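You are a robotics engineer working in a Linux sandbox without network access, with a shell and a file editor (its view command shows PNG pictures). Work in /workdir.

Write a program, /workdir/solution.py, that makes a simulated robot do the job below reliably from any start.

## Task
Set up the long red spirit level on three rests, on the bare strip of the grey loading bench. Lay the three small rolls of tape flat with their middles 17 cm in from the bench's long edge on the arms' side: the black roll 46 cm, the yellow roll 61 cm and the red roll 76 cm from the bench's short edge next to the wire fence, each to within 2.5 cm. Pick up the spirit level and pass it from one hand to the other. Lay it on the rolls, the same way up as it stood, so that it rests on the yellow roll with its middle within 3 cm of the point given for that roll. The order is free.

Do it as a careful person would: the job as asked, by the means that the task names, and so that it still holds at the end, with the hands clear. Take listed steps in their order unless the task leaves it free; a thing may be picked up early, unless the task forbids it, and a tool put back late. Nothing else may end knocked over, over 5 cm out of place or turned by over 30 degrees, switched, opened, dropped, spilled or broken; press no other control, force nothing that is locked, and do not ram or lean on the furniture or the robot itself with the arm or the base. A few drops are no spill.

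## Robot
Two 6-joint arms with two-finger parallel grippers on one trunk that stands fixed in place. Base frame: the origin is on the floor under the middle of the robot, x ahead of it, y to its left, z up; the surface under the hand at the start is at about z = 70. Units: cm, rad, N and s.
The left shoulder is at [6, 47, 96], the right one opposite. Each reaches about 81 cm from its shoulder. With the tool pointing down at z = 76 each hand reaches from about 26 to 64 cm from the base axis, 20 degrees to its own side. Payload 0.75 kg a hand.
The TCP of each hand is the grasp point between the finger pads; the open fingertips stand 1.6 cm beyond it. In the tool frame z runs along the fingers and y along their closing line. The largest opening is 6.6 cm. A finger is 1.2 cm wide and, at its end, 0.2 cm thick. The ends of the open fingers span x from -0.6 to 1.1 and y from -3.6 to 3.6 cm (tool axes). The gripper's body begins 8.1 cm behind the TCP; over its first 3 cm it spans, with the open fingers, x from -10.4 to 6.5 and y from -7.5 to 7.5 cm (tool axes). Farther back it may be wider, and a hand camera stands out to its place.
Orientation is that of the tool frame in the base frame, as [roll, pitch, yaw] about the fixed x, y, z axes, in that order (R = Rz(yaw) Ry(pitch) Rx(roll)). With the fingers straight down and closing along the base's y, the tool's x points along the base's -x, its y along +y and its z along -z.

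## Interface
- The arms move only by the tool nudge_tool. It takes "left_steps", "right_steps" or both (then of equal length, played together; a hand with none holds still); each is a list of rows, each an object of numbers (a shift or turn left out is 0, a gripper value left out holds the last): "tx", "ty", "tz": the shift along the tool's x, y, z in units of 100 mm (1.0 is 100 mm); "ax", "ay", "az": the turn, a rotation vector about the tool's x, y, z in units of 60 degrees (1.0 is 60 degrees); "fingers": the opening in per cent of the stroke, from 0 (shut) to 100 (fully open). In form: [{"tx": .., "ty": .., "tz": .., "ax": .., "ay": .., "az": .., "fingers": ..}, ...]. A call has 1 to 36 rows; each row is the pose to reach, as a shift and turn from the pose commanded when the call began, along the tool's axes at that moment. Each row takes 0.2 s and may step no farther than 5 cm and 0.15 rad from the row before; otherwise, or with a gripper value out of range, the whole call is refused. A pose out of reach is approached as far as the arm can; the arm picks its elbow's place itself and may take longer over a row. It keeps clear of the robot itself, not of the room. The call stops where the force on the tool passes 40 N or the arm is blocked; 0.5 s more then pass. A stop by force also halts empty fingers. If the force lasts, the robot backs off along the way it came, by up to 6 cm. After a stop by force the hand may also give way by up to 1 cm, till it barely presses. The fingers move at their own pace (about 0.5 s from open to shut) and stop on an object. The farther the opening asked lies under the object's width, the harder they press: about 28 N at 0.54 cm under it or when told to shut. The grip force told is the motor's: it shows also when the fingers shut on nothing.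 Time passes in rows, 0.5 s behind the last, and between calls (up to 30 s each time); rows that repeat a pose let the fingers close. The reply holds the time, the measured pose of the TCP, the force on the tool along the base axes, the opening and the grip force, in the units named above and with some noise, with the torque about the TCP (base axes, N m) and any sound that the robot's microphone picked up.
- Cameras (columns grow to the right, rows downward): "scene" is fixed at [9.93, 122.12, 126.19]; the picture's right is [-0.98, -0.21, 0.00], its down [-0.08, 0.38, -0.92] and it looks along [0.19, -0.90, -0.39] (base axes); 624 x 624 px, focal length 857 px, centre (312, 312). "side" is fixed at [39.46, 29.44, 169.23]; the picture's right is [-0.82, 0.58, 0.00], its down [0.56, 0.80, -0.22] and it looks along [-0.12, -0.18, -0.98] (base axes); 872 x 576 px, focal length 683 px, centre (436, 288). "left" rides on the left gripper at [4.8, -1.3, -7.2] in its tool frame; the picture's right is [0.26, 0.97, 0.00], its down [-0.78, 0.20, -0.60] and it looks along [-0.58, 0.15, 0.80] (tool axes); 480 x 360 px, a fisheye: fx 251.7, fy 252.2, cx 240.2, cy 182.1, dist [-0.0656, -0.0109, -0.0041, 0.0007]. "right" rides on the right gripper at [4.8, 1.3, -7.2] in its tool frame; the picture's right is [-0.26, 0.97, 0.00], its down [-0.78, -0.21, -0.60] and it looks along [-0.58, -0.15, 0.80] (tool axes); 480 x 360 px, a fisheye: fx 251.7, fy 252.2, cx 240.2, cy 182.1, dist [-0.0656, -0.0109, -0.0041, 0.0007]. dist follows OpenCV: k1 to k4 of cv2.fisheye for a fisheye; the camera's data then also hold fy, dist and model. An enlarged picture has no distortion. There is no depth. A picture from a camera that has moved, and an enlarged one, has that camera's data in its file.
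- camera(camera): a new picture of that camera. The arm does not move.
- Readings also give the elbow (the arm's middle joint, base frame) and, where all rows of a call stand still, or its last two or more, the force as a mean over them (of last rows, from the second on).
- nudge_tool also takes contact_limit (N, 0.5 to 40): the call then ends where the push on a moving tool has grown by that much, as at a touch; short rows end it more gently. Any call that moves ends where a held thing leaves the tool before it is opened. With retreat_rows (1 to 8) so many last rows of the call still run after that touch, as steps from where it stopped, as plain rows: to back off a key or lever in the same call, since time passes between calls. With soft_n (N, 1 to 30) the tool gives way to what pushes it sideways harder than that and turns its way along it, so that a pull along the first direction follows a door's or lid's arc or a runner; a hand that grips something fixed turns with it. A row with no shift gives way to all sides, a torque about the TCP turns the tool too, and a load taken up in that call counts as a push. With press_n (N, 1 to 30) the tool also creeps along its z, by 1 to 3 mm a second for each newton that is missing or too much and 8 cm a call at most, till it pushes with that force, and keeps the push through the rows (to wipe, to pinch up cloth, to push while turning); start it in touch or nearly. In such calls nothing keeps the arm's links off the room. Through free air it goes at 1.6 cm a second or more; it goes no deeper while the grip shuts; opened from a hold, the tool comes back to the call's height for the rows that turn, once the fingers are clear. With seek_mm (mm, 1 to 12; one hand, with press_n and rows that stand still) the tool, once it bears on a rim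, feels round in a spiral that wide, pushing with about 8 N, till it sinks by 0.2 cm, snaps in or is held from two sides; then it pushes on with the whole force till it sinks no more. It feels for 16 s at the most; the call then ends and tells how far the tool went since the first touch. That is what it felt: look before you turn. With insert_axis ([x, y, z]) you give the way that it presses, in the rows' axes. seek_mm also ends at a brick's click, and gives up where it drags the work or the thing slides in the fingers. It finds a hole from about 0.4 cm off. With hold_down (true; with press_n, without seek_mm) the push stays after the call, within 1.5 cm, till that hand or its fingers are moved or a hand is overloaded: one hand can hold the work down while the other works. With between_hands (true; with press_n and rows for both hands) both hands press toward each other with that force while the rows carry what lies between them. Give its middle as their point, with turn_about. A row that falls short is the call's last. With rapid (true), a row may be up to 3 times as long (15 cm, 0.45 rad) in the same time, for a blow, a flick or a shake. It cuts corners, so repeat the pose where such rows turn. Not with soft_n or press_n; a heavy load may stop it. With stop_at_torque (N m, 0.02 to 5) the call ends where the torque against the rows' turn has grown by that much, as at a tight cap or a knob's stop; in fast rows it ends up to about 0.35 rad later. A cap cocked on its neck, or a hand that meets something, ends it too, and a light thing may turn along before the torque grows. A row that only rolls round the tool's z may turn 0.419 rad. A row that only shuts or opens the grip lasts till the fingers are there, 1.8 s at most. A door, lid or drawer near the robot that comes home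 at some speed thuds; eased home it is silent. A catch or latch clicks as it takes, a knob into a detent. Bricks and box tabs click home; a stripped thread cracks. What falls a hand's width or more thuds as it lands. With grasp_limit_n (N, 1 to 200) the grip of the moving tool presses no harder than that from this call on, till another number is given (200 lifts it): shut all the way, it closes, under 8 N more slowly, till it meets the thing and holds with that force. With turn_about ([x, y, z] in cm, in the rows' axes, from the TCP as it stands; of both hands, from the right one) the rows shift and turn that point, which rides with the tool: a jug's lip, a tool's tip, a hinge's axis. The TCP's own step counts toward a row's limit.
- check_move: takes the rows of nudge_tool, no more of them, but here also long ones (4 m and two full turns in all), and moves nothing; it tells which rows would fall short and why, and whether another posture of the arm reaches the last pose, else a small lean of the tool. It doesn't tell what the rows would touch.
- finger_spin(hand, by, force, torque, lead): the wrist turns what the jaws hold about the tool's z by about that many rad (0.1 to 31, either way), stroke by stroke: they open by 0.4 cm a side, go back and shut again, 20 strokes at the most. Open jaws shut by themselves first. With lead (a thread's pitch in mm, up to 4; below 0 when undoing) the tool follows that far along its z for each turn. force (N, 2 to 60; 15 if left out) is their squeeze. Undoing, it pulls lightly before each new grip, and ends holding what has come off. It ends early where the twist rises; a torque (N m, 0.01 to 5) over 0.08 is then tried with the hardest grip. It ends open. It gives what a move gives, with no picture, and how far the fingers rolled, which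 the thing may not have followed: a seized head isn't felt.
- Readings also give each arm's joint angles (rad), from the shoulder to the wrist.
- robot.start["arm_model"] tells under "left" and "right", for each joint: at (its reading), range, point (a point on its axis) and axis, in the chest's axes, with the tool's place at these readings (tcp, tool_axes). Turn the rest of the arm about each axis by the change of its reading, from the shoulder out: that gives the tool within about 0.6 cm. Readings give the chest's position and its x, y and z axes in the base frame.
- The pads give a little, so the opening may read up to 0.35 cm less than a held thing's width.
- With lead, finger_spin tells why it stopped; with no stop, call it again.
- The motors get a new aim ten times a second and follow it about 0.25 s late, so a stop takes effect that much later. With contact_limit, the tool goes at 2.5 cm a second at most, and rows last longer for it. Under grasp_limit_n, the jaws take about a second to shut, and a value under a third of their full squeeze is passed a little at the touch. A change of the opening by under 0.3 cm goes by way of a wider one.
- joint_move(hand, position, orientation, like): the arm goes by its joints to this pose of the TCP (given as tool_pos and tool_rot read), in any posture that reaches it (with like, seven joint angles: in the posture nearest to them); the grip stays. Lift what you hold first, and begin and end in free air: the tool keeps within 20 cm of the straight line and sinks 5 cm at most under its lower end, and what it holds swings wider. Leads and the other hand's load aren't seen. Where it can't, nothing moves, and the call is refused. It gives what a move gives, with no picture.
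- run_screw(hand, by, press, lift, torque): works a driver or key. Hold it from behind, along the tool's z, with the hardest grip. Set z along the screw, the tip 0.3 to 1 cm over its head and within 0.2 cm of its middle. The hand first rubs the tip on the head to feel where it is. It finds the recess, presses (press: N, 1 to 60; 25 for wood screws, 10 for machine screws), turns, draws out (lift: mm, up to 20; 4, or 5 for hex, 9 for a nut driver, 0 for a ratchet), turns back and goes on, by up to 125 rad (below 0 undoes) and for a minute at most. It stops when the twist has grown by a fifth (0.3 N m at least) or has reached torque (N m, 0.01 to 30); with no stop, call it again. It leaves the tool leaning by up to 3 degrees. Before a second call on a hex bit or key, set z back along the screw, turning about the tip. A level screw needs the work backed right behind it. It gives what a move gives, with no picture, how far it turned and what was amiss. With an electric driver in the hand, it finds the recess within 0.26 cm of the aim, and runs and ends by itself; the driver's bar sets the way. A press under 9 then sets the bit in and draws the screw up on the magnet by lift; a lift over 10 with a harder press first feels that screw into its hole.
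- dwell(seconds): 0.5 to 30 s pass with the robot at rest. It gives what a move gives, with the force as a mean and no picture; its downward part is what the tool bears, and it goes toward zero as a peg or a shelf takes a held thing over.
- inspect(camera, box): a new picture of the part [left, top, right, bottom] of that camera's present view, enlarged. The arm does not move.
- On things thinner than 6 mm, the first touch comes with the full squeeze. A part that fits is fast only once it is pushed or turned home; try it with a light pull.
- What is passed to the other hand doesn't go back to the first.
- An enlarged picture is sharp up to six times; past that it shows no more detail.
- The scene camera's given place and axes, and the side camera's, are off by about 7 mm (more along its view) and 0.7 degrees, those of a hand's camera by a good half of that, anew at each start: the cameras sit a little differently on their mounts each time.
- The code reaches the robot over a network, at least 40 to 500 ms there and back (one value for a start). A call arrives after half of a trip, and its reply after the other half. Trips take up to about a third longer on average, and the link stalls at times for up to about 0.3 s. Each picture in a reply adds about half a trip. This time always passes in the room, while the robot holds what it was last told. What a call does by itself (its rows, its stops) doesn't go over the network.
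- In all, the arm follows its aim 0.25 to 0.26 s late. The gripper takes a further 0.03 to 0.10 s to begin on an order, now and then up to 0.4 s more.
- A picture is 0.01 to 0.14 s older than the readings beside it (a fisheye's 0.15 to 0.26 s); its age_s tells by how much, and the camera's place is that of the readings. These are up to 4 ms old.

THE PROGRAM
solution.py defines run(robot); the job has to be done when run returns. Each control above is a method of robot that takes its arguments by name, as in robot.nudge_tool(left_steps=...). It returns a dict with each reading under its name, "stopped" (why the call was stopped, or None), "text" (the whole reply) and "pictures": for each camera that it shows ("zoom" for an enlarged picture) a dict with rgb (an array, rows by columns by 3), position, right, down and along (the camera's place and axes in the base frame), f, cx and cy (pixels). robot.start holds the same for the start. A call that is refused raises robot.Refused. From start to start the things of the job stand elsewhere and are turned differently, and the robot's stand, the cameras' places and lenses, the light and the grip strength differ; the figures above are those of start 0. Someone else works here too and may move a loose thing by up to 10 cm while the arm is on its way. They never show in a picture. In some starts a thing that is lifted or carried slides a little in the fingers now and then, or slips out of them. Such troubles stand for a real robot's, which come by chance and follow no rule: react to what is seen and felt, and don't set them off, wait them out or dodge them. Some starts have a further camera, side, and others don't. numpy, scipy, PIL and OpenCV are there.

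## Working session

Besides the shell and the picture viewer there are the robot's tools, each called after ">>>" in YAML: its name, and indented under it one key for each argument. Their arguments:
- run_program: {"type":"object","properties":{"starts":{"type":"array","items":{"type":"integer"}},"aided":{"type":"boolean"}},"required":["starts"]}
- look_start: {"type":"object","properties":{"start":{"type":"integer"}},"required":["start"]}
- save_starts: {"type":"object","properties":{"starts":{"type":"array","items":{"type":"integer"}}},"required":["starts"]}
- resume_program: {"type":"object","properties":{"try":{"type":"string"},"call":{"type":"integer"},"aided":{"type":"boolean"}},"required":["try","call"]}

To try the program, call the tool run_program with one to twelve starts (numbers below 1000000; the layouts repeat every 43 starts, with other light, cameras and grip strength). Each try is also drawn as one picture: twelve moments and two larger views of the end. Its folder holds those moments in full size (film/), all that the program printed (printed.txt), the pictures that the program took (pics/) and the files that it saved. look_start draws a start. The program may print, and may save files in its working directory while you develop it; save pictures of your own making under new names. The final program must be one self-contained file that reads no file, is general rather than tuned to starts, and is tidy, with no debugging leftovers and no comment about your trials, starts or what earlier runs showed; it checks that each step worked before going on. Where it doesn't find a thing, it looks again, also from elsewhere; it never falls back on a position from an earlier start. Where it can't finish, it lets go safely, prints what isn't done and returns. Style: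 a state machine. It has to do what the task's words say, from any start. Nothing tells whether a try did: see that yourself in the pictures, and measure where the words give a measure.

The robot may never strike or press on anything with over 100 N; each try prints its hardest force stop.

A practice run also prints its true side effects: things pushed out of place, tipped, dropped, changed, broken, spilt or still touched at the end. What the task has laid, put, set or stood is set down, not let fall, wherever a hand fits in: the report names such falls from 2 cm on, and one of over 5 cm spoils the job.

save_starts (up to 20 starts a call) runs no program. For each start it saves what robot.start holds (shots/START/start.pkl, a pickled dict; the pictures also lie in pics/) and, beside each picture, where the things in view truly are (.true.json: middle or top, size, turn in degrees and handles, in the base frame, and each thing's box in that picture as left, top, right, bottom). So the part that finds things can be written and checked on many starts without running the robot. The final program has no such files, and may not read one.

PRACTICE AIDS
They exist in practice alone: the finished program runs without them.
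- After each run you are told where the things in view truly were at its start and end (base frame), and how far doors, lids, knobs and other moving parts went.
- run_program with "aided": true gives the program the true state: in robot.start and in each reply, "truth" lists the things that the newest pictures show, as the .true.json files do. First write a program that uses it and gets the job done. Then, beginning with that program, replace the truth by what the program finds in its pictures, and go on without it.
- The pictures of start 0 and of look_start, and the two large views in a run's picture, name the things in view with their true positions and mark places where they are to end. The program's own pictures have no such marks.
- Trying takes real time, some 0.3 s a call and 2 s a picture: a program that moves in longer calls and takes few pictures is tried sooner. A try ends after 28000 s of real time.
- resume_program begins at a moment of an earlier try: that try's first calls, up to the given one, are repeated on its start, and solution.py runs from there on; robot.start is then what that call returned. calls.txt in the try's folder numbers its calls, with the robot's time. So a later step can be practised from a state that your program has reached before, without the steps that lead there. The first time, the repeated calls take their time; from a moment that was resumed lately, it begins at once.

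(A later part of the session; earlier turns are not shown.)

```bash
cd /workdir && cat src/p3_arm.py src/p4_scene.py
```

```text
# ---------------------------------------------------------------- arms

JOINTS = [0, 1, 3, 4, 5, 6]
JOINT_LAG = np.array([0.003, 0.015, 0.008, 0.002, 0.004, 0.003])
MAX_ROWS, MAX_ROW_SHIFT, MAX_ROW_TURN = 36, 4.8, 0.14


class Trouble(Exception):
    """A step didn't work."""


class Arm:
    """One arm: its kinematics, its last readings and the errors that the pictures showed in them."""

    def __init__(self, start, name):
        model, chest = start["arm_model"][name], np.array(start["chest position"], float)
        left, _, right = np.linalg.svd(np.array(model["tool_axes"], float).T)
        self.name, self.side = name, 1.0 if name == "left" else -1.0
        self.zero, self.limits = np.array(model["at"])[JOINTS], np.array(model["range"])[JOINTS]
        self.points, self.hinges = np.array(model["point"])[JOINTS] + chest, unit(np.array(model["axis"])[JOINTS])
        self.home = Pose(np.array(model["tcp"]) + chest, left @ right)
        self.errors = np.zeros(12)  # six joint offsets, the shift of the arm's foot, the turn of its camera
        self.finger_shifts = []
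        self.lag = np.zeros(6)  # how far friction keeps each joint behind its command
        self.strain = np.zeros(6)  # what a load or a touch has added to that
        self.read(start)

    def read(self, reply):
        tool = Pose(np.array(reply[self.name + "_tool_pos"], float),
                    Rotation.from_euler("xyz", reply[self.name + "_tool_rot"]).as_matrix())
        joints = np.array(reply[self.name + "_joint angles"], float)[JOINTS]
        refined = self.solve_chain(tool, joints)
        self.joints = joints if refined is None or np.abs(refined - joints).max() > 0.01 else refined
        self.opening = float(reply[self.name + "_width"])

    def chain(self, joints):
        """The tool's pose at these joint angles, and a point on each joint's axis and its direction."""
        link, points, hinges = Pose(np.zeros(3), np.eye(3)), [], []
        for point, hinge, angle in zip(self.points, self.hinges, joints - self.zero):
            points.append(place(link, point))
            hinges.append(link.axes @ hinge)
            rotation = turn(hinge * angle)
            link = compose(link, Pose(point - rotation @ point, rotation))
        return compose(link, self.home), np.array(points), np.array(hinges)

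    def solve_chain(self, goal, joints):
        lever = 20.0
        for _ in range(30):
            tool, points, hinges = self.chain(joints)
            miss = np.r_[goal.pos - tool.pos, lever * turn_of(goal.axes @ tool.axes.T)]
            if np.linalg.norm(miss) < 0.005:
                return joints
            slopes = np.vstack([np.cross(hinges, tool.pos - points).T, lever * hinges.T])
            step = np.linalg.solve(slopes.T @ slopes + 0.3 * np.eye(6), slopes.T @ miss)
            joints = np.clip(joints + step * min(1.0, 0.5 / np.abs(step).max()), *self.limits.T)
        return None

    def solve(self, goal, seed):
        """The joint readings at which the tool truly is at a pose, or None."""
        joints = self.solve_chain(shifted(goal, -self.errors[6:9]), seed + self.errors[:6])
        return None if joints is None else joints - self.errors[:6]

    def tool_at(self, joints):
        return shifted(self.chain(joints + self.errors[:6])[0], self.errors[6:9])

    @property
    def tool(self):
        """Where the tool truly is."""
        return self.tool_at(self.joints)

    def camera(self, joints, mount):
        """The camera's true pose, and its shift and turn for each of the errors."""
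        tool, points, hinges = self.chain(joints + self.errors[:6])
        tip, rotation = TIP * UP, turn(self.errors[9:])
        shift = np.median(self.finger_shifts, axis=0) if self.finger_shifts else np.zeros(3)
        pose = compose(tool, Pose(tip + rotation @ (mount.pos - shift - tip), rotation @ mount.axes))
        turns = np.vstack([hinges, np.zeros((3, 3)), tool.axes.T])
        shifts = np.vstack([np.cross(hinges, pose.pos - points), np.eye(3),
                            np.cross(tool.axes.T, pose.pos - place(tool, tip))])
        return shifted(pose, self.errors[6:9]), shifts, turns

    def spare_reach(self, goal):
        """How much farther the arm could stretch from a pose."""
        span = np.linalg.norm(self.points[2] - self.points[1]) + np.linalg.norm(self.points[4] - self.points[2])
        return span - np.linalg.norm(place(goal, WRIST * UP) - self.points[1]) - 1.2

    def posture(self, goal):
        """Joint readings for a pose with the elbow up and room to move in every joint, or None."""
        if self.spare_reach(goal) < 0.0:
            return None
        joints = self.solve(goal, self.zero)
        if joints is None or joints[4] < 0.3 or np.min(np.abs(joints[:, None] - self.limits)) < 0.08:
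            return None
        return joints

    def rows(self, waypoints, speed):
        """Rows that lead the tool through the waypoints in straight lines, each joint ahead by its lag."""
        poses, last = [], self.tool
        for goal in waypoints:
            count = max(1, math.ceil(effort(last, goal) / (0.2 * speed)))
            poses += [blend(last, goal, (index + 1) / count) for index in range(count)]
            last = goal
        if len(poses) > 1:
            poses.insert(-1, blend(poses[-2], poses[-1], 0.67))
        joints, lag = self.joints, self.lag
        origin = inverse(self.chain(joints + lag)[0])
        steps = [Pose(np.zeros(3), np.eye(3))]
        for pose in poses:
            reached = self.solve(pose, joints)
            if reached is None:
                raise Trouble(f"the {self.name} hand can't reach its way")
            joints, lag = reached, np.clip(lag + 5.0 * (reached - joints), -JOINT_LAG, JOINT_LAG)
            step, before = compose(origin, self.chain(joints + lag)[0]), steps[-1]
            parts = math.ceil(max(np.linalg.norm(step.pos - before.pos) / MAX_ROW_SHIFT,
                                  np.linalg.norm(turn_of(before.axes.T @ step.axes)) / MAX_ROW_TURN, 1e-6))
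            steps += [blend(before, step, (index + 1) / parts) for index in range(parts)]
        return steps[1:], joints + lag


class Body:
    """The robot's two arms and its cameras."""

    def __init__(self, robot):
        self.robot = robot
        self.left, self.right = self.arms = [Arm(robot.start, name) for name in ("left", "right")]

    def other(self, arm):
        return self.left if arm is self.right else self.right

    def call(self, control, **arguments):
        try:
            reply = getattr(self.robot, control)(**arguments)
        except self.robot.Refused as refusal:
            raise Trouble(f"{control} was refused: {refusal}") from refusal
        if "left_tool_pos" in reply:
            for arm in self.arms:
                arm.read(reply)
        return reply

    def move(self, paths, speed=15.0, opening=None):
        """Leads each arm through its waypoints at a speed in cm/s. Raises Trouble where the robot stops."""
        plans = {arm: arm.rows(waypoints, speed) for arm, waypoints in paths.items()}
        count = max(len(steps) for steps, _ in plans.values()) + 1
        for first in range(0, count, MAX_ROWS):
            arguments = {}
            for arm, (steps, _) in plans.items():
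                steps = steps + steps[-1:] * (count - len(steps))
                origin = inverse(steps[first - 1]) if first else Pose(np.zeros(3), np.eye(3))
                arguments[arm.name + "_steps"] = [self.row(compose(origin, step), opening)
                                                  for step in steps[first:first + MAX_ROWS]]
            stopped = self.call("nudge_tool", **arguments)["stopped"]
            if stopped:
                for arm in plans:
                    arm.lag, arm.strain = np.zeros(6), np.zeros(6)
                raise Trouble(f"the move was stopped: {stopped}")
        for arm, (_, command) in plans.items():
            arm.lag = np.clip(command - arm.joints, -JOINT_LAG, JOINT_LAG)
            arm.strain = arm.strain + command - arm.joints - arm.lag

    @staticmethod
    def row(step, opening):
        values = np.r_[step.pos / 10.0, turn_of(step.axes) / math.radians(60.0)]
        row = dict(zip(("tx", "ty", "tz", "ax", "ay", "az"), values.tolist()))
        if opening is not None:
            row["fingers"] = float(np.clip(100.0 * opening / FULL_OPENING, 0.0, 100.0))
        return row

    def settle(self, arm, goal, tolerance):
        """Takes up what is left of the way to a pose, without pressing hard. Gives the distance that remains."""
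        misses = [np.linalg.norm(arm.tool.pos - goal.pos)]
        while misses[-1] > tolerance and len(misses) < 5 and sum(misses[1:]) < 1.2:
            self.move({arm: [goal]}, speed=5.0)
            misses.append(np.linalg.norm(arm.tool.pos - goal.pos))
        return misses[-1]

    def relax(self, arm):
        """Stops an arm pressing on what it touches."""
        arm.lag, arm.strain = arm.lag + arm.strain, np.zeros(6)
        self.move({arm: [arm.tool]})

    def fingers(self, arm, *openings):
        """Moves the fingers through some openings, with the arm at rest."""
        still = Pose(np.zeros(3), np.eye(3))
        self.call("nudge_tool", **{arm.name + "_steps": [self.row(still, opening) for opening in openings + openings[-1:]]})

    def picture(self, camera):
        self.call("dwell", seconds=0.5)
        return View(self.call("camera", camera=camera)["pictures"][camera])



# ---------------------------------------------------------------- what the pictures show

ERROR_SPREAD = np.array([0.03, 0.02, 0.02, 0.07, 0.05, 0.07, 0.4, 0.4, 0.5, 0.007, 0.007, 0.007])
LEVEL_CORNERS = box_points(-LEVEL_HALF, LEVEL_HALF, 100.0)
ROLL_POINTS = roll_outline(np.zeros(3))[0, ::3] * [1.0, 1.0, 0.0]
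CLOTH_GRID = flat_grid(np.arange(20.0, 70.0, 0.7), np.arange(-70.0, 70.0, 0.7), BENCH_TOP + ROLL_HEIGHT).reshape(-1, 3)


class Shot:
    """A picture from a hand camera, and what was measured in it."""

    def __init__(self, arm, view):
        self.arm, self.view, self.joints = arm, view, arm.joints
        self.mount = compose(inverse(arm.chain(arm.joints)[0]), view.read)
        self.unhidden = view.free
        self.marks = {}  # number of a roll's resting place: the vector from the camera to it
        self.edges = {}  # 0 for the bench's long edge, 1 for its short one: rays along it
        self.level = None

    def camera(self):
        return self.arm.camera(self.joints, self.mount)

    def on_bench(self, local):
        """Where a line of sight meets the bench."""
        camera = self.camera()[0]
        sight = camera.axes @ local
        return (camera.pos + sight * (BENCH_TOP - camera.pos[2]) / sight[2])[:2]


class Scene:
    """The bench and the things on it. Each new picture also refines the errors of the arms' readings."""

    def __init__(self, body):
        self.body = body
        self.bench = flat_pose(30.0, -BENCH_LENGTH / 2, BENCH_TOP)  # its corner at the fence; a first guess
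        self.slack = 15.0  # how far from that its edges are looked for
        self.shots = []
        self.marks = []  # places where a roll has been seen at rest
        self.mark_of = {}
        self.level = None
        self.level_rests = [(BENCH_TOP, False)]  # the ways it may rest: (height of its underside, on a side)
        self.last_known = {}  # thing: its pose when track of it was lost
        self.cloth = np.zeros(len(CLOTH_GRID), bool)

    def pose(self, thing):
        """Where a thing is, or None."""
        if thing == LEVEL:
            return self.level
        return flat_pose(*self.marks[self.mark_of[thing]], BENCH_TOP) if thing in self.mark_of else None

    def pose_in(self, shot, thing):
        """Where one picture alone puts a thing, or None."""
        if thing == LEVEL:
            return shot.level
        local = shot.marks.get(self.mark_of.get(thing))
        return None if local is None else flat_pose(*shot.on_bench(local), BENCH_TOP)

    def goal(self, thing):
        if thing == LEVEL:
            return compose(self.goal("yellow"), flat_pose(0.0, 0.0, ROLL_HEIGHT + LEVEL_HALF[2], math.pi / 2))
        return compose(self.bench, flat_pose(GOAL_INSET, GOAL_ALONG[thing], 0.0))

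    def forget(self, thing, near):
        """A thing has to be seen anew; it is expected near a pose."""
        self.last_known[thing] = near
        self.mark_of.pop(thing, None)
        if thing == LEVEL:
            self.level = None

    def rolls_under(self, level):
        poses = {colour: self.pose(colour) or self.last_known.get(colour) for colour in ROLLS}
        return [colour for colour, pose in poses.items() if pose is not None
                and np.all(np.abs(within(tipped(level, -tip_of(level)), pose.pos)[:2]) < [LEVEL_HALF[0], ROLL_RADIUS - 0.6])]

    def area(self):
        corners = place(self.bench, [[x, y, 0] for x in (0, STRIP_DEPTH) for y in (0, BENCH_LENGTH)])
        low, high = corners.min(axis=0) - self.slack, corners.max(axis=0) + self.slack
        return low[0], high[0], low[1], high[1]

    def shoot(self, arm):
        """Takes a picture with a hand's camera, and leaves the fingers of both hands out of it."""
        view = self.body.picture(arm.name)
        shot = Shot(arm, view)
        shift = find_fingers(view, arm.chain(arm.joints)[0], arm.opening) if arm.opening > FULL_OPENING - 0.3 else None
        if shift is not None:
            arm.finger_shifts.append(shift)
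        view.pose = shot.camera()[0]
        for hand, side in itertools.product(self.body.arms, (-1, 1)):
            corners = place(hand.tool, finger_points(FINGER_HULL, hand.opening, side))
            if hand is arm or within(view.pose, corners)[:, 2].min() > 3.0:
                view.hide(corners, 4 if arm.finger_shifts else 14)
        return shot

    def measure(self, shot):
        """Finds the level, the bench's edges, the rolls and the cloth in a picture."""
        view = shot.view
        view.pose, view.free = shot.camera()[0], shot.unhidden.copy()
        shot.marks, shot.edges = {}, {}
        self.measure_level(shot)
        if self.level is not None:
            view.hide(place(self.level, LEVEL_CORNERS), 2)
        edges = ((compose(self.bench, flat_pose(0, BENCH_LENGTH, 0, -math.pi / 2)), BENCH_LENGTH), (self.bench, STRIP_DEPTH))
        for index, (edge, length) in enumerate(edges):
            pixels = find_bench_edge(view, edge, length, self.slack)
            if pixels is not None:
                shot.edges[index] = view.rays(pixels)
        for colour in ROLLS:
            self.measure_roll(shot, colour)
        seen = view.sees(CLOTH_GRID) & (np.linalg.norm(CLOTH_GRID - view.pose.pos, axis=1) < 35.0)
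        self.cloth[seen] = sample(view.yellowness, view.project(CLOTH_GRID))[seen] > 0.4
        if self.pose("yellow"):
            self.cloth[np.linalg.norm(CLOTH_GRID - self.pose("yellow").pos, axis=1) < 2 * ROLL_RADIUS] = False
        if shot not in self.shots:
            self.shots.append(shot)

    def measure_level(self, shot):
        known = self.level or self.last_known.get(LEVEL) or self.goal(LEVEL)
        options = []
        for base, lying in self.level_rests:
            fit = find_level(shot.view, self.area(), known.pos, base, lying)
            if fit and (len(self.level_rests) == 1 or bool(self.rolls_under(fit.pose)) == (base > BENCH_TOP)):
                as_before = abs(fit.pose.pos[2] - known.pos[2]) < 0.7 and tip_of(fit.pose) == tip_of(known)
                options.append((fit.support + 0.15 * as_before, fit))
        fit = max(options, key=lambda option: option[0])[1] if options else None
        shot.level = fit.pose if fit else None
        if fit and (self.level is None or fit.count >= 40 or (fit.support > 0.8 and effort(fit.pose, known) > 2.5)):
            self.level = fit.pose

    def measure_roll(self, shot, colour):
        view, known = shot.view, self.pose(colour)
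        fit = find_roll(view, colour, self.area())
        if fit is None:
            if known and np.linalg.norm(known.pos - view.pose.pos) < 30.0 and view.sees(place(known, ROLL_POINTS)).all():
                self.forget(colour, known)
            return
        local = within(view.pose, fit.pose.pos)
        distance, spot = np.linalg.norm(local), shot.on_bench(local)
        if distance < 50.0:
            if known is None or apart(known.pos, spot) > 0.015 * distance + 0.35 * self.slack:
                self.mark_of[colour] = len(self.marks)
                self.marks.append(spot)
            shot.marks[self.mark_of[colour]] = local

    def equations(self, shot, size):
        """How far a picture's measurements miss, and how that changes with each unknown, both in spreads."""
        camera, shifts, turns = shot.camera()
        first = 12 * self.body.arms.index(shot.arm)

        def block(weights, sights, targets):
            slopes = np.zeros((len(weights), size))
            slopes[:, first:first + 12] = weights @ shifts.T + np.cross(sights, weights) @ turns.T
            return np.sum(weights * (camera.pos + sights - targets), axis=1), slopes

        for mark, local in shot.marks.items():
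            sight = camera.axes @ local
            distance, aside = np.linalg.norm(sight), unit(np.cross(sight, [0.0, 1.0, 0.0]))
            spreads = [0.06 + 0.003 * distance] * 2 + [0.1 + 0.0007 * distance ** 2]
            weights = np.array([aside, np.cross(unit(sight), aside), unit(sight)]) / np.array(spreads)[:, None]
            misses, slopes = block(weights, sight, np.r_[self.marks[mark], BENCH_TOP])
            slopes[:, 27 + 2 * mark:29 + 2 * mark] = -weights[:, :2]
            yield misses, slopes
        for index, local in shot.edges.items():
            rays, normal = local @ camera.axes.T, self.bench.axes[:, index]
            sights = rays * ((BENCH_TOP - camera.pos[2]) / rays[:, 2])[:, None]
            weights = normal - np.outer(rays @ normal / rays[:, 2], UP)
            spreads = (0.06 + 0.003 * np.linalg.norm(sights, axis=1)) * math.sqrt(len(rays) / 4)
            weights /= (np.linalg.norm(weights, axis=1) * spreads)[:, None]
            misses, slopes = block(weights, sights, self.bench.pos)
            slopes[:, 24:26] = -weights[:, :2]
            slopes[:, 26] = -np.cross(camera.pos + sights - self.bench.pos, weights)[:, 2]
            yield misses, slopes

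    def adjust(self, tolerances=(4.0, 2.0, 2.0)):
        """Fits the arms' errors, the bench and the rolls' places to all pictures, with little weight on outliers."""
        size = 27 + 2 * len(self.marks)
        spread = np.r_[ERROR_SPREAD, ERROR_SPREAD, 20.0, 20.0, 0.1, np.full(size - 27, 20.0)]
        for tolerance in tolerances:
            normal = np.diag(1 / spread ** 2)
            pull = np.r_[self.body.left.errors, self.body.right.errors, np.zeros(size - 24)] / spread ** 2
            for shot in self.shots:
                for misses, slopes in self.equations(shot, size):
                    weight = 1 / (1 + np.sum(misses ** 2) / tolerance ** 2)
                    normal += weight * slopes.T @ slopes
                    pull += weight * slopes.T @ misses
            step = -np.linalg.solve(normal, pull)
            for index, arm in enumerate(self.body.arms):
                arm.errors = arm.errors + step[12 * index:12 * index + 12]
            self.bench = flat_pose(*(self.bench.pos[:2] + step[24:26]), BENCH_TOP, yaw_of(self.bench) + step[26])
            self.marks = [mark + change for mark, change in zip(self.marks, step[27:].reshape(-1, 2))]

    def calibrate(self, shots):
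        """Works out a set of first pictures: roughly, and then again with the errors known."""
        for self.slack, tolerances in ((15.0, (200.0, 60.0, 20.0, 8.0, 4.0, 2.0)), (4.0, (8.0, 4.0, 2.0)), (1.5, (4.0, 2.0))):
            self.marks, self.mark_of = [], {}
            for shot in shots:
                self.measure(shot)
            self.adjust(tolerances)

    def look(self, arm):
        shot = self.shoot(arm)
        self.measure(shot)
        self.adjust()
        return shot

    def follow_level(self, arm, guess):
        """Where a hand's camera shows the level while it is held; None if not near the guess."""
        fit = fit_level(self.shoot(arm).view, guess, [1.0, 0.4, 0.7, 0.0, 0.1, 0.03])
        return fit.pose if fit and np.linalg.norm(fit.pose.pos - guess.pos) < 3.0 else None
```

```bash
cd /workdir && cat src/p5_plan.py src/p6_job.py
```

```text
# ---------------------------------------------------------------- planning

HOVER = 8.0  # how far back from a grip the hand stops to look
PINCH_OPENING, CLASP_OPENING = 3.6, 5.2
PASS_HEIGHT = 4.5
# Grips on the level, best first: distance from its middle, lean, height of the fingertips over its axis.
# Farther from the middle, its weight would turn it in the fingers.
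CLASPS = ((2.7, 0.48, -0.45), (3.4, 0.48, -0.45), (2.7, 0.35, -0.45), (3.4, 0.57, 0.5), (4.1, 0.48, -0.45), (4.1, 0.57, 0.5))
ROOMY, TIGHT = 1.6, 0.4  # distances from other things: all that is wanted, and the least that will do
HAND_POINTS = np.vstack([box_points(low, high, 2.5) for low, high in HAND_BOXES])
FINGER_POINTS = np.vstack([*np.linspace(FINGER_HULL[:4], FINGER_HULL[4:8], 6), *np.linspace(FINGER_HULL[4:8], FINGER_HULL[8:], 4)])
LEVEL_POINTS = box_points(-LEVEL_HALF, LEVEL_HALF, 2.0)

# A thing's way in one hand, from one pose to another. The grip is the tool's pose in the thing's frame.
Move = namedtuple("Move", "thing arm grip start goal")


def hand_points(opening):
    return np.vstack([HAND_POINTS, finger_points(FINGER_POINTS, opening, -1), finger_points(FINGER_POINTS, opening, 1)])


def outside(*excesses):
    """The least distance of some points from a body, given how far they lie beyond each of its faces."""
    excess = np.array(excesses)
    return float(np.min(np.linalg.norm(np.maximum(excess, 0.0), axis=0) + np.minimum(excess.max(axis=0), 0.0)))


def pinch(side, lean):
    """A grip on a roll's wall, with one finger in the hole."""
    axes = tool_axes(0.0, lean)
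    return Pose(1.6 * UP - axes @ [0.25, side * 2.3, TIP - 1.0 / math.cos(lean)], axes)


def clasps(arm, tip=0.0):
    """Grips on the level from above, beside its vial. The hand leans to its own side and looks down on the vial."""
    grips = []
    for offset, lean, height in CLASPS:
        axes = tool_axes(math.pi / 2 * (1.0 - arm.side), -lean)
        fingertips = np.array([arm.side * (offset + 0.5), 0.0, -0.45] if tip else [arm.side * offset, 0.0, height])
        grips.append(compose(tipped(flat_pose(0.0, 0.0, 0.0), -tip), Pose(fingertips - axes @ [0.3, 0.0, TIP], axes)))
    return grips


def opening_for(thing, pose):
    """How far the fingers open to go round a thing."""
    return PINCH_OPENING if thing != LEVEL else FULL_OPENING if tip_of(pose) else CLASP_OPENING


def glide(first, last):
    """Poses up to the last one, on which the wrist goes straight and the hand never turns through its back."""
    ends = first, last
    headings = [math.atan2(-pose.axes[0, 1], pose.axes[1, 1]) for pose in ends]
    wrists = [Pose(place(pose, WRIST * UP), turn(-heading * UP) @ pose.axes) for pose, heading in zip(ends, headings)]
    count = math.ceil(max(effort(first, last), 30.0 * abs(headings[1] - headings[0]), 0.1) / 3.5)
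    poses = []
    for part in np.arange(1, count + 1) / count:
        wrist = blend(*wrists, part)
        axes = turn(np.interp(part, (0, 1), headings) * UP) @ wrist.axes
        height = np.interp(part, (0, 1), (first.pos[2], last.pos[2]))
        poses.append(Pose(np.r_[(wrist.pos - WRIST * axes[:, 2])[:2], height], axes))
    return poses


class Planner:
    """Chooses grips and ways that the arms can reach and that keep clear of everything else."""

    def __init__(self, body, scene):
        self.body, self.scene = body, scene

    def gap(self, points, without=()):
        """The least distance of some points from the furniture and the things, some of these left out."""
        inset, height = within(self.scene.bench, points)[:, 0], points[:, 2]
        gaps = [outside(STRIP_DEPTH - inset, height - TRAY_TOP), outside(CELLS_INSET - inset, height - CELLS_TOP),
                outside(points[:, 0] - PLATE_FRONT, height - PLATE_TOP)]
        for thing in ROLLS + (LEVEL,):
            pose = None if thing in without else self.scene.pose(thing) or self.scene.last_known.get(thing)
            if pose and thing == LEVEL:
                gaps.append(outside(*(np.abs(within(pose, points)) - LEVEL_HALF).T))
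            elif pose:
                gaps.append(outside(np.hypot(*(points - pose.pos).T[:2]) - ROLL_RADIUS, height - BENCH_TOP - ROLL_HEIGHT))
        return min(gaps)

    def merit(self, arm, tool, opening, without):
        """How well a pose suits taking or leaving a thing, with the way to it; minus infinity if not at all."""
        spare = arm.spare_reach(tool)
        if spare < 0.0:
            return -math.inf
        hand = hand_points(opening)
        gap = self.gap(np.vstack([place(tool, hand), place(backed(tool, HOVER / 2), hand),
                                  place(backed(tool, HOVER), hand_points(FULL_OPENING))]), without)
        cloth = np.hypot(*(CLOTH_GRID[self.scene.cloth] - tool.pos).T[:2]).min(initial=3.5)
        return 2.0 * min(gap, ROOMY) + 0.2 * min(spare, 3.0) + 0.8 * cloth if gap > TIGHT else -math.inf

    def pick_merit(self, move):
        return self.merit(move.arm, compose(move.start, move.grip), opening_for(move.thing, move.start), (move.thing,))

    def best_turn(self, arm, grip, spot, without):
        """The best way round a roll for a grip on it: its merit, and the roll's frame turned that way."""
        outward = math.atan2(*(spot - arm.points[1])[1::-1])
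        options = []
        for swing in np.arange(-1.6, 1.7, 0.2):
            frame = flat_pose(*spot, outward + swing)
            options.append((self.merit(arm, compose(frame, grip), PINCH_OPENING, without) - 0.3 * swing ** 2, frame))
        for merit, frame in sorted(options, key=lambda option: -option[0])[:4]:
            tool = compose(frame, grip)
            if merit > -math.inf and arm.posture(tool) is not None and arm.posture(backed(tool, HOVER)) is not None:
                return merit, frame
        return -math.inf, None

    def roll_move(self, colour, goal, without=()):
        """The best move that takes a roll to a pose, and its merit; the move is None if there is none."""
        best, without = (-math.inf, None), (colour, *without)
        if self.gap(place(goal, ROLL_POINTS), without) < 2 * TIGHT:
            return best
        for arm, side, lean in itertools.product(self.body.arms, (-1, 1), (0.1, 0.25, 0.35, 0.45, 0.55)):
            grip = pinch(side, lean)
            taking, start = self.best_turn(arm, grip, self.scene.pose(colour).pos, without)
            leaving, end = self.best_turn(arm, grip, goal.pos, without) if start else (-math.inf, None)
            merit = taking + leaving - 6.0 * lean ** 2
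            if merit > best[0]:
                best = merit, Move(colour, arm, grip, start, end)
        return best

    def in_the_way(self, colour, pose):
        """Whether a roll at a pose would hinder the laying of another."""
        return any(apart(pose.pos, self.scene.goal(other).pos) < 3 * ROLL_RADIUS for other in ROLLS if other != colour)

    def staging_move(self, colours):
        """A move that brings a roll off another's place, or nearer to its own for the other hand; or None."""
        shifts = sorted(itertools.product((-9.0, -6.0, -3.0, 0.0), np.arange(-24.0, 25.0, 3.0)), key=np.linalg.norm)
        hinders = {colour: self.in_the_way(colour, self.scene.pose(colour)) for colour in colours}
        for colour in sorted(colours, key=lambda colour: (not hinders[colour], colour != "yellow")):
            goal = self.scene.goal(colour)
            limit = math.inf if hinders[colour] else apart(self.scene.pose(colour).pos, goal.pos) - 2.0
            for shift in shifts:
                spot = compose(goal, flat_pose(*shift, 0.0))
                if 0.0 < np.linalg.norm(shift) < limit and not self.in_the_way(colour, spot):
                    move = self.roll_move(colour, spot)[1]
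                    if move:
                        return move
        return None

    def suits(self, arm, level, grip):
        tool = compose(level, grip)
        return (self.merit(arm, tool, CLASP_OPENING, (LEVEL,)) > -math.inf
                and all(arm.posture(backed(tool, distance)) is not None for distance in (0.0, HOVER)))

    def level_move(self, arms, goals):
        """The first move that takes the level to one of some poses in one of some hands, or None."""
        start = self.scene.level
        for arm in arms:
            for grip in clasps(arm, tip_of(start)):
                goal = self.suits(arm, start, grip) and next((goal for goal in goals if self.suits(arm, goal, grip)), None)
                if goal:
                    return Move(LEVEL, arm, grip, start, goal)
        return None

    def laying_moves(self, arm, start):
        """A hand's moves of the level onto the rolls, a little to its own side if it wouldn't reach otherwise."""
        goals = [compose(self.scene.goal(LEVEL), flat_pose(arm.side * shift, 0.0, 0.0)) for shift in (0.0, 0.6, 1.2)]
        for grip, goal in itertools.product(clasps(arm), goals):
            if self.suits(arm, goal, grip) and self.suits(arm, start, grip):
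                yield Move(LEVEL, arm, grip, start, goal)

    def passing_move(self, givers):
        """A move that holds the level out for the other hand, if possible just over the rolls; or None.

        A level on its side is held out half upright, so that the other hand can take it by its top.
        """
        alongs = np.linspace(GOAL_ALONG["yellow"], within(self.scene.bench, np.zeros(3))[1], 2)
        for inset, giver, along in itertools.product((GOAL_INSET, 9.0, 6.0, 3.0), givers, alongs):
            meeting = tipped(compose(self.scene.bench, flat_pose(inset, along, PASS_HEIGHT + LEVEL_HALF[2], math.pi / 2)),
                             tip_of(self.scene.level) / 2)
            move = self.level_move([giver], [meeting])
            if move and any(self.laying_moves(self.body.other(giver), meeting)):
                return move
        return None

    def taking_move(self, taker, level):
        """The move that takes the level from the other hand to the rolls, with room between the hands."""
        holding = place(self.body.other(taker).tool, hand_points(CLASP_OPENING))
        for move in self.laying_moves(taker, level):
            taking = place(compose(level, move.grip), hand_points(CLASP_OPENING))
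            if np.linalg.norm(taking[:, None] - holding[None], axis=2).min() > ROOMY:
                return move
        raise Trouble(f"the {taker.name} hand can't take the level where it is held out")

    def clearing_move(self, arms):
        """A move that puts the level out of the rolls' way at the front of the bench, or None."""
        tip = tip_of(self.scene.level)
        spots = [tipped(compose(self.scene.bench, flat_pose(inset, GOAL_ALONG["yellow"] + shift, LEVEL_HALF[1 if tip else 2],
                                                            math.pi / 2)), tip)
                 for inset in (6.0, 4.0) for shift in (0.0, -6.0, 6.0, -12.0, 12.0, -18.0, 18.0)]
        gaps = [min(self.gap(place(spot, LEVEL_POINTS), (LEVEL,)), 4.0) for spot in spots]
        return self.level_move(arms, [spots[index] for index in np.argsort(np.negative(gaps), kind="stable")
                                      if gaps[index] > ROOMY and effort(spots[index], self.scene.level) > 2.0])

    def route(self, arm, goal, points, lifts, without=()):
        """A short, low way to a pose for points that ride with the tool; it is raised by a lift between its ends."""
        start, best = arm.tool, (math.inf, None)
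        for lift, detour in itertools.product(lifts, (0.0, -5.0, 5.0, -10.0, 10.0)):
            cost = lift + 0.2 * abs(detour)
            if cost >= best[0]:
                continue
            height = min(start.pos[2], goal.pos[2]) + lift
            first, last = (shifted(pose, max(height - pose.pos[2], 0.0) * UP) for pose in (start, goal))
            way = [first] + glide(first, last)
            bulge = np.sin(np.linspace(0.0, math.pi, len(way)))
            way = [shifted(pose, detour * part * self.scene.bench.axes[:, 0]) for pose, part in zip(way, bulge)]
            gaps = np.array([self.gap(place(pose, points), without) for pose in way])
            cost += 4.0 * np.sum(np.maximum(ROOMY - gaps, 0.0) ** 2)
            if cost < best[0] and gaps.min() > min(TIGHT, gaps[0] - 0.1) and min(map(arm.spare_reach, way)) > -0.8:
                best = cost, way
        if best[1] is None:
            raise Trouble(f"the {arm.name} hand has no free way")
        return best[1]

    def lookouts(self, spot):
        """Hands and poses for them from which to look for a thing: round a spot first, then all over the bench."""
        arms = sorted(self.body.arms, key=lambda arm: apart(arm.tool.pos, spot) + apart(arm.points[1], spot))
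        near = [(arm, compose(flat_pose(*spot[:2], BENCH_TOP, -arm.side * heading),
                              Pose(np.array([-9.0, 0.0, 16.0]), tool_axes(0.0, 0.1))))
                for heading in (0.7, 1.5, 0.0) for arm in arms]
        wide = [(arm, survey_pose(arm, *values)) for arm in arms for values in SURVEY]
        return [(arm, pose) for arm, pose in near + wide if arm.side * pose.pos[1] > -8.0
                and self.gap(place(pose, hand_points(FULL_OPENING))) > ROOMY and arm.posture(pose) is not None]


# ---------------------------------------------------------------- the job

# Poses of a hand, mirrored for the other: ahead, out to its side, height, heading toward the middle, lean.
SURVEY = ((34.0, 14.0, 92.0, 0.0, -0.2), (39.0, 14.0, 92.0, 0.6, 0.25), (39.0, 22.0, 92.0, 1.3, -0.4),
          (28.0, 22.0, 85.0, 0.6, 0.25), (28.0, 42.0, 85.0, 0.6, 0.0), (35.0, 40.0, 88.0, -0.5, -0.1))
PARKED = (30.0, 42.0, 92.0, 0.0, 0.0)
ROLL_TOLERANCE, LEVEL_TOLERANCE = 1.3, 1.8
MAX_CHOICES, MAX_TROUBLES = 40, 12

State = enum.Enum("State", "SURVEY CHOOSE FIND PICK CARRY PASS LAY CHECK RECOVER FINISH END")


def survey_pose(arm, ahead, out, height, heading, lean):
    return Pose(np.array([ahead, arm.side * out, height]), tool_axes(-arm.side * heading, lean))


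class Job:
    """The state machine. Each state's method gives the next state; Trouble leads to RECOVER."""

    def __init__(self, robot):
        self.body = Body(robot)
        self.scene = Scene(self.body)
        self.planner = Planner(self.body, self.scene)
        self.move = None  # the move under way
        self.holding = False  # whether its hand has the thing
        self.giver = None  # the hand that first picked up the level
        self.passed = False
        self.checked = False  # whether everything has been seen anew since the last move
        self.surveys = self.choices = self.troubles = 0

    def run(self):
        states = {State.SURVEY: self.survey, State.CHOOSE: self.choose, State.FIND: self.find, State.PICK: self.pick,
                  State.CARRY: self.carry, State.PASS: self.hand_over, State.LAY: self.lay, State.CHECK: self.check,
                  State.RECOVER: self.recover, State.FINISH: self.finish}
        state = State.SURVEY
        while state is not State.END:
            try:
                state = states[state]()
            except Trouble as trouble:
                print(f"{state.name}: {trouble}")
                self.troubles += 1
                state = State.END if state is State.FINISH or self.troubles > 2 * MAX_TROUBLES else State.RECOVER
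        undone = self.undone()
        print("Not done: " + "; ".join(undone) if undone else "Done: the level rests on the three rolls.")

    # ---- states

    def survey(self):
        """Looks over the bench with both hands, and from a little elsewhere if its edges didn't show."""
        self.surveys += 1
        shots = list(self.scene.shots)
        for values in SURVEY:
            goals = {arm: shifted(survey_pose(arm, *values), (self.surveys - 1) * np.array([0.0, 3.0 * arm.side, 3.0]))
                     for arm in self.body.arms}
            self.body.move({arm: glide(arm.tool, goal) for arm, goal in goals.items()}, 20.0, FULL_OPENING)
            shots += [self.scene.shoot(arm) for arm in self.body.arms]
        self.scene.calibrate(shots)
        return State.CHOOSE

    def choose(self):
        """Decides what to do next from where things are."""
        self.choices += 1
        self.move = None
        if self.choices > MAX_CHOICES or self.troubles > MAX_TROUBLES:
            return State.FINISH
        if not self.bench_known():
            return State.SURVEY if self.surveys < 3 else State.FINISH
        if self.missing():
            return State.FIND
        if not self.undone():
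            return State.FINISH if self.checked else State.CHECK
        astray = [colour for colour in ROLLS if not self.in_place(colour)]
        self.move = self.move_for_rolls(astray) if astray else self.move_for_level()
        if self.move is None:
            print("No hand can make the next move.")
        return State.PICK if self.move else State.FINISH

    def find(self):
        """Looks for a thing from one place after another."""
        thing = self.missing()[0]
        for arm, pose in self.planner.lookouts(self.scene.last_known.get(thing, self.scene.goal(thing)).pos):
            self.bring(arm, pose)
            self.scene.look(arm)
            if self.scene.pose(thing):
                return State.CHOOSE
        return State.FINISH

    def pick(self):
        """Goes to the thing, makes sure that it is still there, and grips it."""
        thing, arm, grip, start, _ = self.move
        merit = self.planner.pick_merit(self.move)
        self.bring(arm, backed(compose(start, grip), HOVER))
        for distance in (3.5, 0.0) if thing == LEVEL else (0.0,):
            seen = self.scene.pose_in(self.scene.look(arm), thing)
            if seen is None:
                self.scene.forget(thing, start)
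            else:
                self.move = self.move._replace(start=seen if thing == LEVEL else Pose(seen.pos, start.axes))
            if (seen is None or effort(start, self.move.start) > 1.5 or self.missing()
                    or self.planner.pick_merit(self.move) < merit - 0.8):
                self.body.move({arm: [backed(compose(start, grip), HOVER)]}, 8.0)
                return State.CHOOSE
            self.approach(arm, backed(compose(self.move.start, grip), distance), opening_for(thing, start))
        self.checked = False
        self.scene.forget(thing, self.move.start)
        self.shut(arm, grip)
        self.holding = True
        if thing == LEVEL:
            self.giver = self.giver or arm
            self.scene.level_rests = list(itertools.product((BENCH_TOP, BENCH_TOP + ROLL_HEIGHT), (False, True)))
        return State.CARRY

    def carry(self):
        """Takes the thing, low over the bench, to the other hand or to just above its place."""
        thing, arm, grip, _, goal = self.move
        self.transport(goal)
        if thing == LEVEL:
            lift = max(self.held_pose().pos[2] - goal.pos[2], 1.5) if self.rests(goal) else 0.0
            self.regard_level()
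            self.body.settle(arm, shifted(compose(goal, self.move.grip), lift * UP), 0.5)
        return State.LAY if self.rests(goal) else State.PASS

    def hand_over(self):
        """The other hand takes the level in the air, and the first lets go once it has."""
        giver = self.move.arm
        taker = self.body.other(giver)
        self.scene.forget(LEVEL, self.held_pose())
        self.travel(taker, backed(compose(self.held_pose(), self.planner.taking_move(taker, self.held_pose()).grip), HOVER))
        self.confirm_grip(giver, self.move.grip)
        level = self.scene.follow_level(taker, self.held_pose())
        if level is None:
            raise Trouble(f"the {taker.name} hand's camera doesn't show the level where it is held out")
        taking = self.planner.taking_move(taker, level)
        self.approach(taker, compose(level, taking.grip), CLASP_OPENING)
        self.confirm_grip(giver, self.move.grip)
        self.shut(taker, taking.grip)
        opening = opening_for(LEVEL, self.move.start)
        self.move, self.passed = taking, True
        self.let_go(giver, opening)
        self.confirm_grip(taker, taking.grip)
        self.park(giver)
        self.regard_level()
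        return State.CARRY

    def lay(self):
        """Sets the thing down, lets go and looks where it is."""
        self.set_down(self.move.goal)
        self.scene.look(self.move.arm)
        return State.CHOOSE

    def check(self):
        """Has everything looked at once more."""
        for thing in ROLLS + (LEVEL,):
            self.scene.forget(thing, self.scene.pose(thing))
        self.checked = True
        return State.CHOOSE

    def recover(self):
        """Sets down what is still held, and frees the hands."""
        if self.move:
            thing, arm, _, start, goal = self.move
            other = self.body.other(arm)
            if other.tool.pos[2] < BENCH_TOP + 13.0:
                self.let_go(other, CLASP_OPENING)
            if self.holding and arm.opening > 0.8:
                place_for_it = start if self.rests(start) else goal
                if self.troubles <= MAX_TROUBLES:
                    self.transport(place_for_it)
                self.set_down(Pose(np.r_[self.held_pose().pos[:2], place_for_it.pos[2]], place_for_it.axes))
            else:
                self.scene.forget(thing, self.held_pose() if self.holding else start)
                self.holding = False
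                self.let_go(arm, opening_for(thing, start))
            self.scene.look(arm)
        return State.CHOOSE

    def finish(self):
        for arm in self.body.arms:
            self.park(arm)
        return State.END

    # ---- what is done, and what comes next

    def bench_known(self):
        return all(sum(index in shot.edges for shot in self.scene.shots) >= least for index, least in ((0, 3), (1, 1)))

    def missing(self):
        return [thing for thing in (LEVEL,) + ROLLS if self.scene.pose(thing) is None]

    def in_place(self, thing):
        pose, goal = self.scene.pose(thing), self.scene.goal(thing)
        if pose is None:
            return False
        if thing == LEVEL:
            return (np.linalg.norm(pose.pos - goal.pos) < LEVEL_TOLERANCE and tip_of(pose) == 0.0
                    and len(self.scene.rolls_under(pose)) == len(ROLLS))
        return apart(pose.pos, goal.pos) < ROLL_TOLERANCE + 0.6 * self.passed

    def undone(self):
        names = {**{colour: f"the {colour} roll" for colour in ROLLS}, LEVEL: "the level"}
        faults = [f"{name} {'is not in its place' if self.scene.pose(thing) else 'was not found'}"
                  for thing, name in names.items() if not self.in_place(thing)]
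        return faults + ["the level has not been passed"] * (not self.passed)

    def level_hands(self):
        """The hands that may take up the level, best first: near it, and with the other hand near its place.

        It never goes back to the hand that gave it away.
        """
        if self.giver:
            return [self.body.other(self.giver) if self.passed else self.giver]
        level, goal = self.scene.level.pos, self.scene.goal(LEVEL).pos
        return sorted(self.body.arms, key=lambda arm: apart(arm.points[1], level) - 2.5 * apart(arm.points[1], goal))

    def move_for_rolls(self, astray):
        """Straight to a roll's place if possible; else the level, or a roll, is moved to make that so."""
        def direct(without=()):
            options = [self.planner.roll_move(colour, self.scene.goal(colour), without) for colour in astray]
            return max(options, key=lambda option: option[0])[1]

        return (direct() or (direct((LEVEL,)) and self.planner.clearing_move(self.level_hands()))
                or self.planner.staging_move(astray))

    def move_for_level(self):
        if not self.passed:
            return self.planner.passing_move(self.level_hands())
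        if tip_of(self.scene.level):
            return None
        return next(self.planner.laying_moves(self.body.other(self.giver), self.scene.level), None)

    # ---- steps that the states share

    def travel(self, arm, goal):
        way = self.planner.route(arm, goal, hand_points(FULL_OPENING), (0.0, 3.0, 6.0, 10.0, 15.0))
        self.body.move({arm: way + [goal]}, 20.0, FULL_OPENING)

    def park(self, arm):
        goal = survey_pose(arm, *PARKED)
        if arm.side * arm.tool.pos[1] < PARKED[1] - 4.0 or arm.tool.pos[2] < PARKED[2] - 6.0:
            self.travel(arm, goal)

    def bring(self, arm, goal):
        """Takes an empty hand to a pose, with the other one out of its way."""
        self.park(self.body.other(arm))
        self.travel(arm, goal)

    def approach(self, arm, goal, opening):
        """Goes in along the fingers, lining up once more shortly before the end."""
        for distance, tolerance in ((2.5, 0.3), (0.0, 0.2)):
            if within(goal, arm.tool.pos)[2] < -distance - 1.5:
                self.body.move({arm: [backed(goal, distance)]}, 7.0, opening)
                if self.body.settle(arm, backed(goal, distance), tolerance) > 0.7:
                    raise Trouble(f"something is in the {arm.name} hand's way")

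    def shut(self, arm, grip):
        arm.strain = np.zeros(6)
        self.body.fingers(arm, self.width_for(grip) + 0.7, 0.0)
        self.confirm_grip(arm, grip)

    def width_for(self, grip):
        return 1.5 if self.move.thing != LEVEL else 2 * LEVEL_HALF[np.abs(grip.axes[:, 1]).argmax()]

    def confirm_grip(self, arm, grip):
        if abs(arm.opening - self.width_for(grip)) > 0.6:
            raise Trouble(f"the {arm.name} hand doesn't hold the thing: its fingers are {arm.opening:.1f} cm apart")

    def held_pose(self):
        return compose(self.move.arm.tool, inverse(self.move.grip))

    def rests(self, pose):
        """Whether a pose of the thing is one on the bench or the rolls, not in the air."""
        return pose.pos[2] < self.scene.goal(LEVEL).pos[2] + 0.5

    def regard_level(self):
        """Measures how the level sits in the hand, where it may have slid."""
        arm = self.move.arm
        level = self.scene.follow_level(arm, self.held_pose())
        if level:
            self.move = self.move._replace(grip=compose(inverse(level), arm.tool))

    def transport(self, goal):
        """Lifts the held thing and takes it to a pose in the air, or to just above a pose of rest."""
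        thing, arm, grip, _, _ = self.move
        load = within(grip, LEVEL_POINTS if thing == LEVEL else ROLL_POINTS)
        way = self.planner.route(arm, compose(goal, grip), np.vstack([hand_points(arm.opening), load]), (2.3, 3.6, 7.0), (thing,))
        self.body.move({arm: way[:1]}, 5.0)
        self.body.settle(arm, way[0], 0.6)
        self.confirm_grip(arm, grip)
        self.body.move({arm: way[1:]}, 9.0)
        self.confirm_grip(arm, grip)

    def set_down(self, goal):
        """Lowers the held thing until it rests, and lets go."""
        thing, arm, grip, _, _ = self.move
        tool = compose(goal, grip)
        for height, tolerance in ((1.2, 0.35), (-0.15, 0.25)):
            self.body.move({arm: [shifted(tool, height * UP)]}, 4.0)
            self.body.settle(arm, shifted(tool, height * UP), tolerance)
        self.scene.forget(thing, goal)
        self.holding = False
        self.let_go(arm, opening_for(thing, goal))

    def let_go(self, arm, opening):
        """Opens the fingers and draws them back the way they came."""
        self.body.relax(arm)
        self.body.fingers(arm, min(arm.opening + 0.6, opening), opening)
        self.body.move({arm: [backed(arm.tool, HOVER)]}, 7.0)
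        self.body.fingers(arm, FULL_OPENING)


def run(robot):
    Job(robot).run()
```

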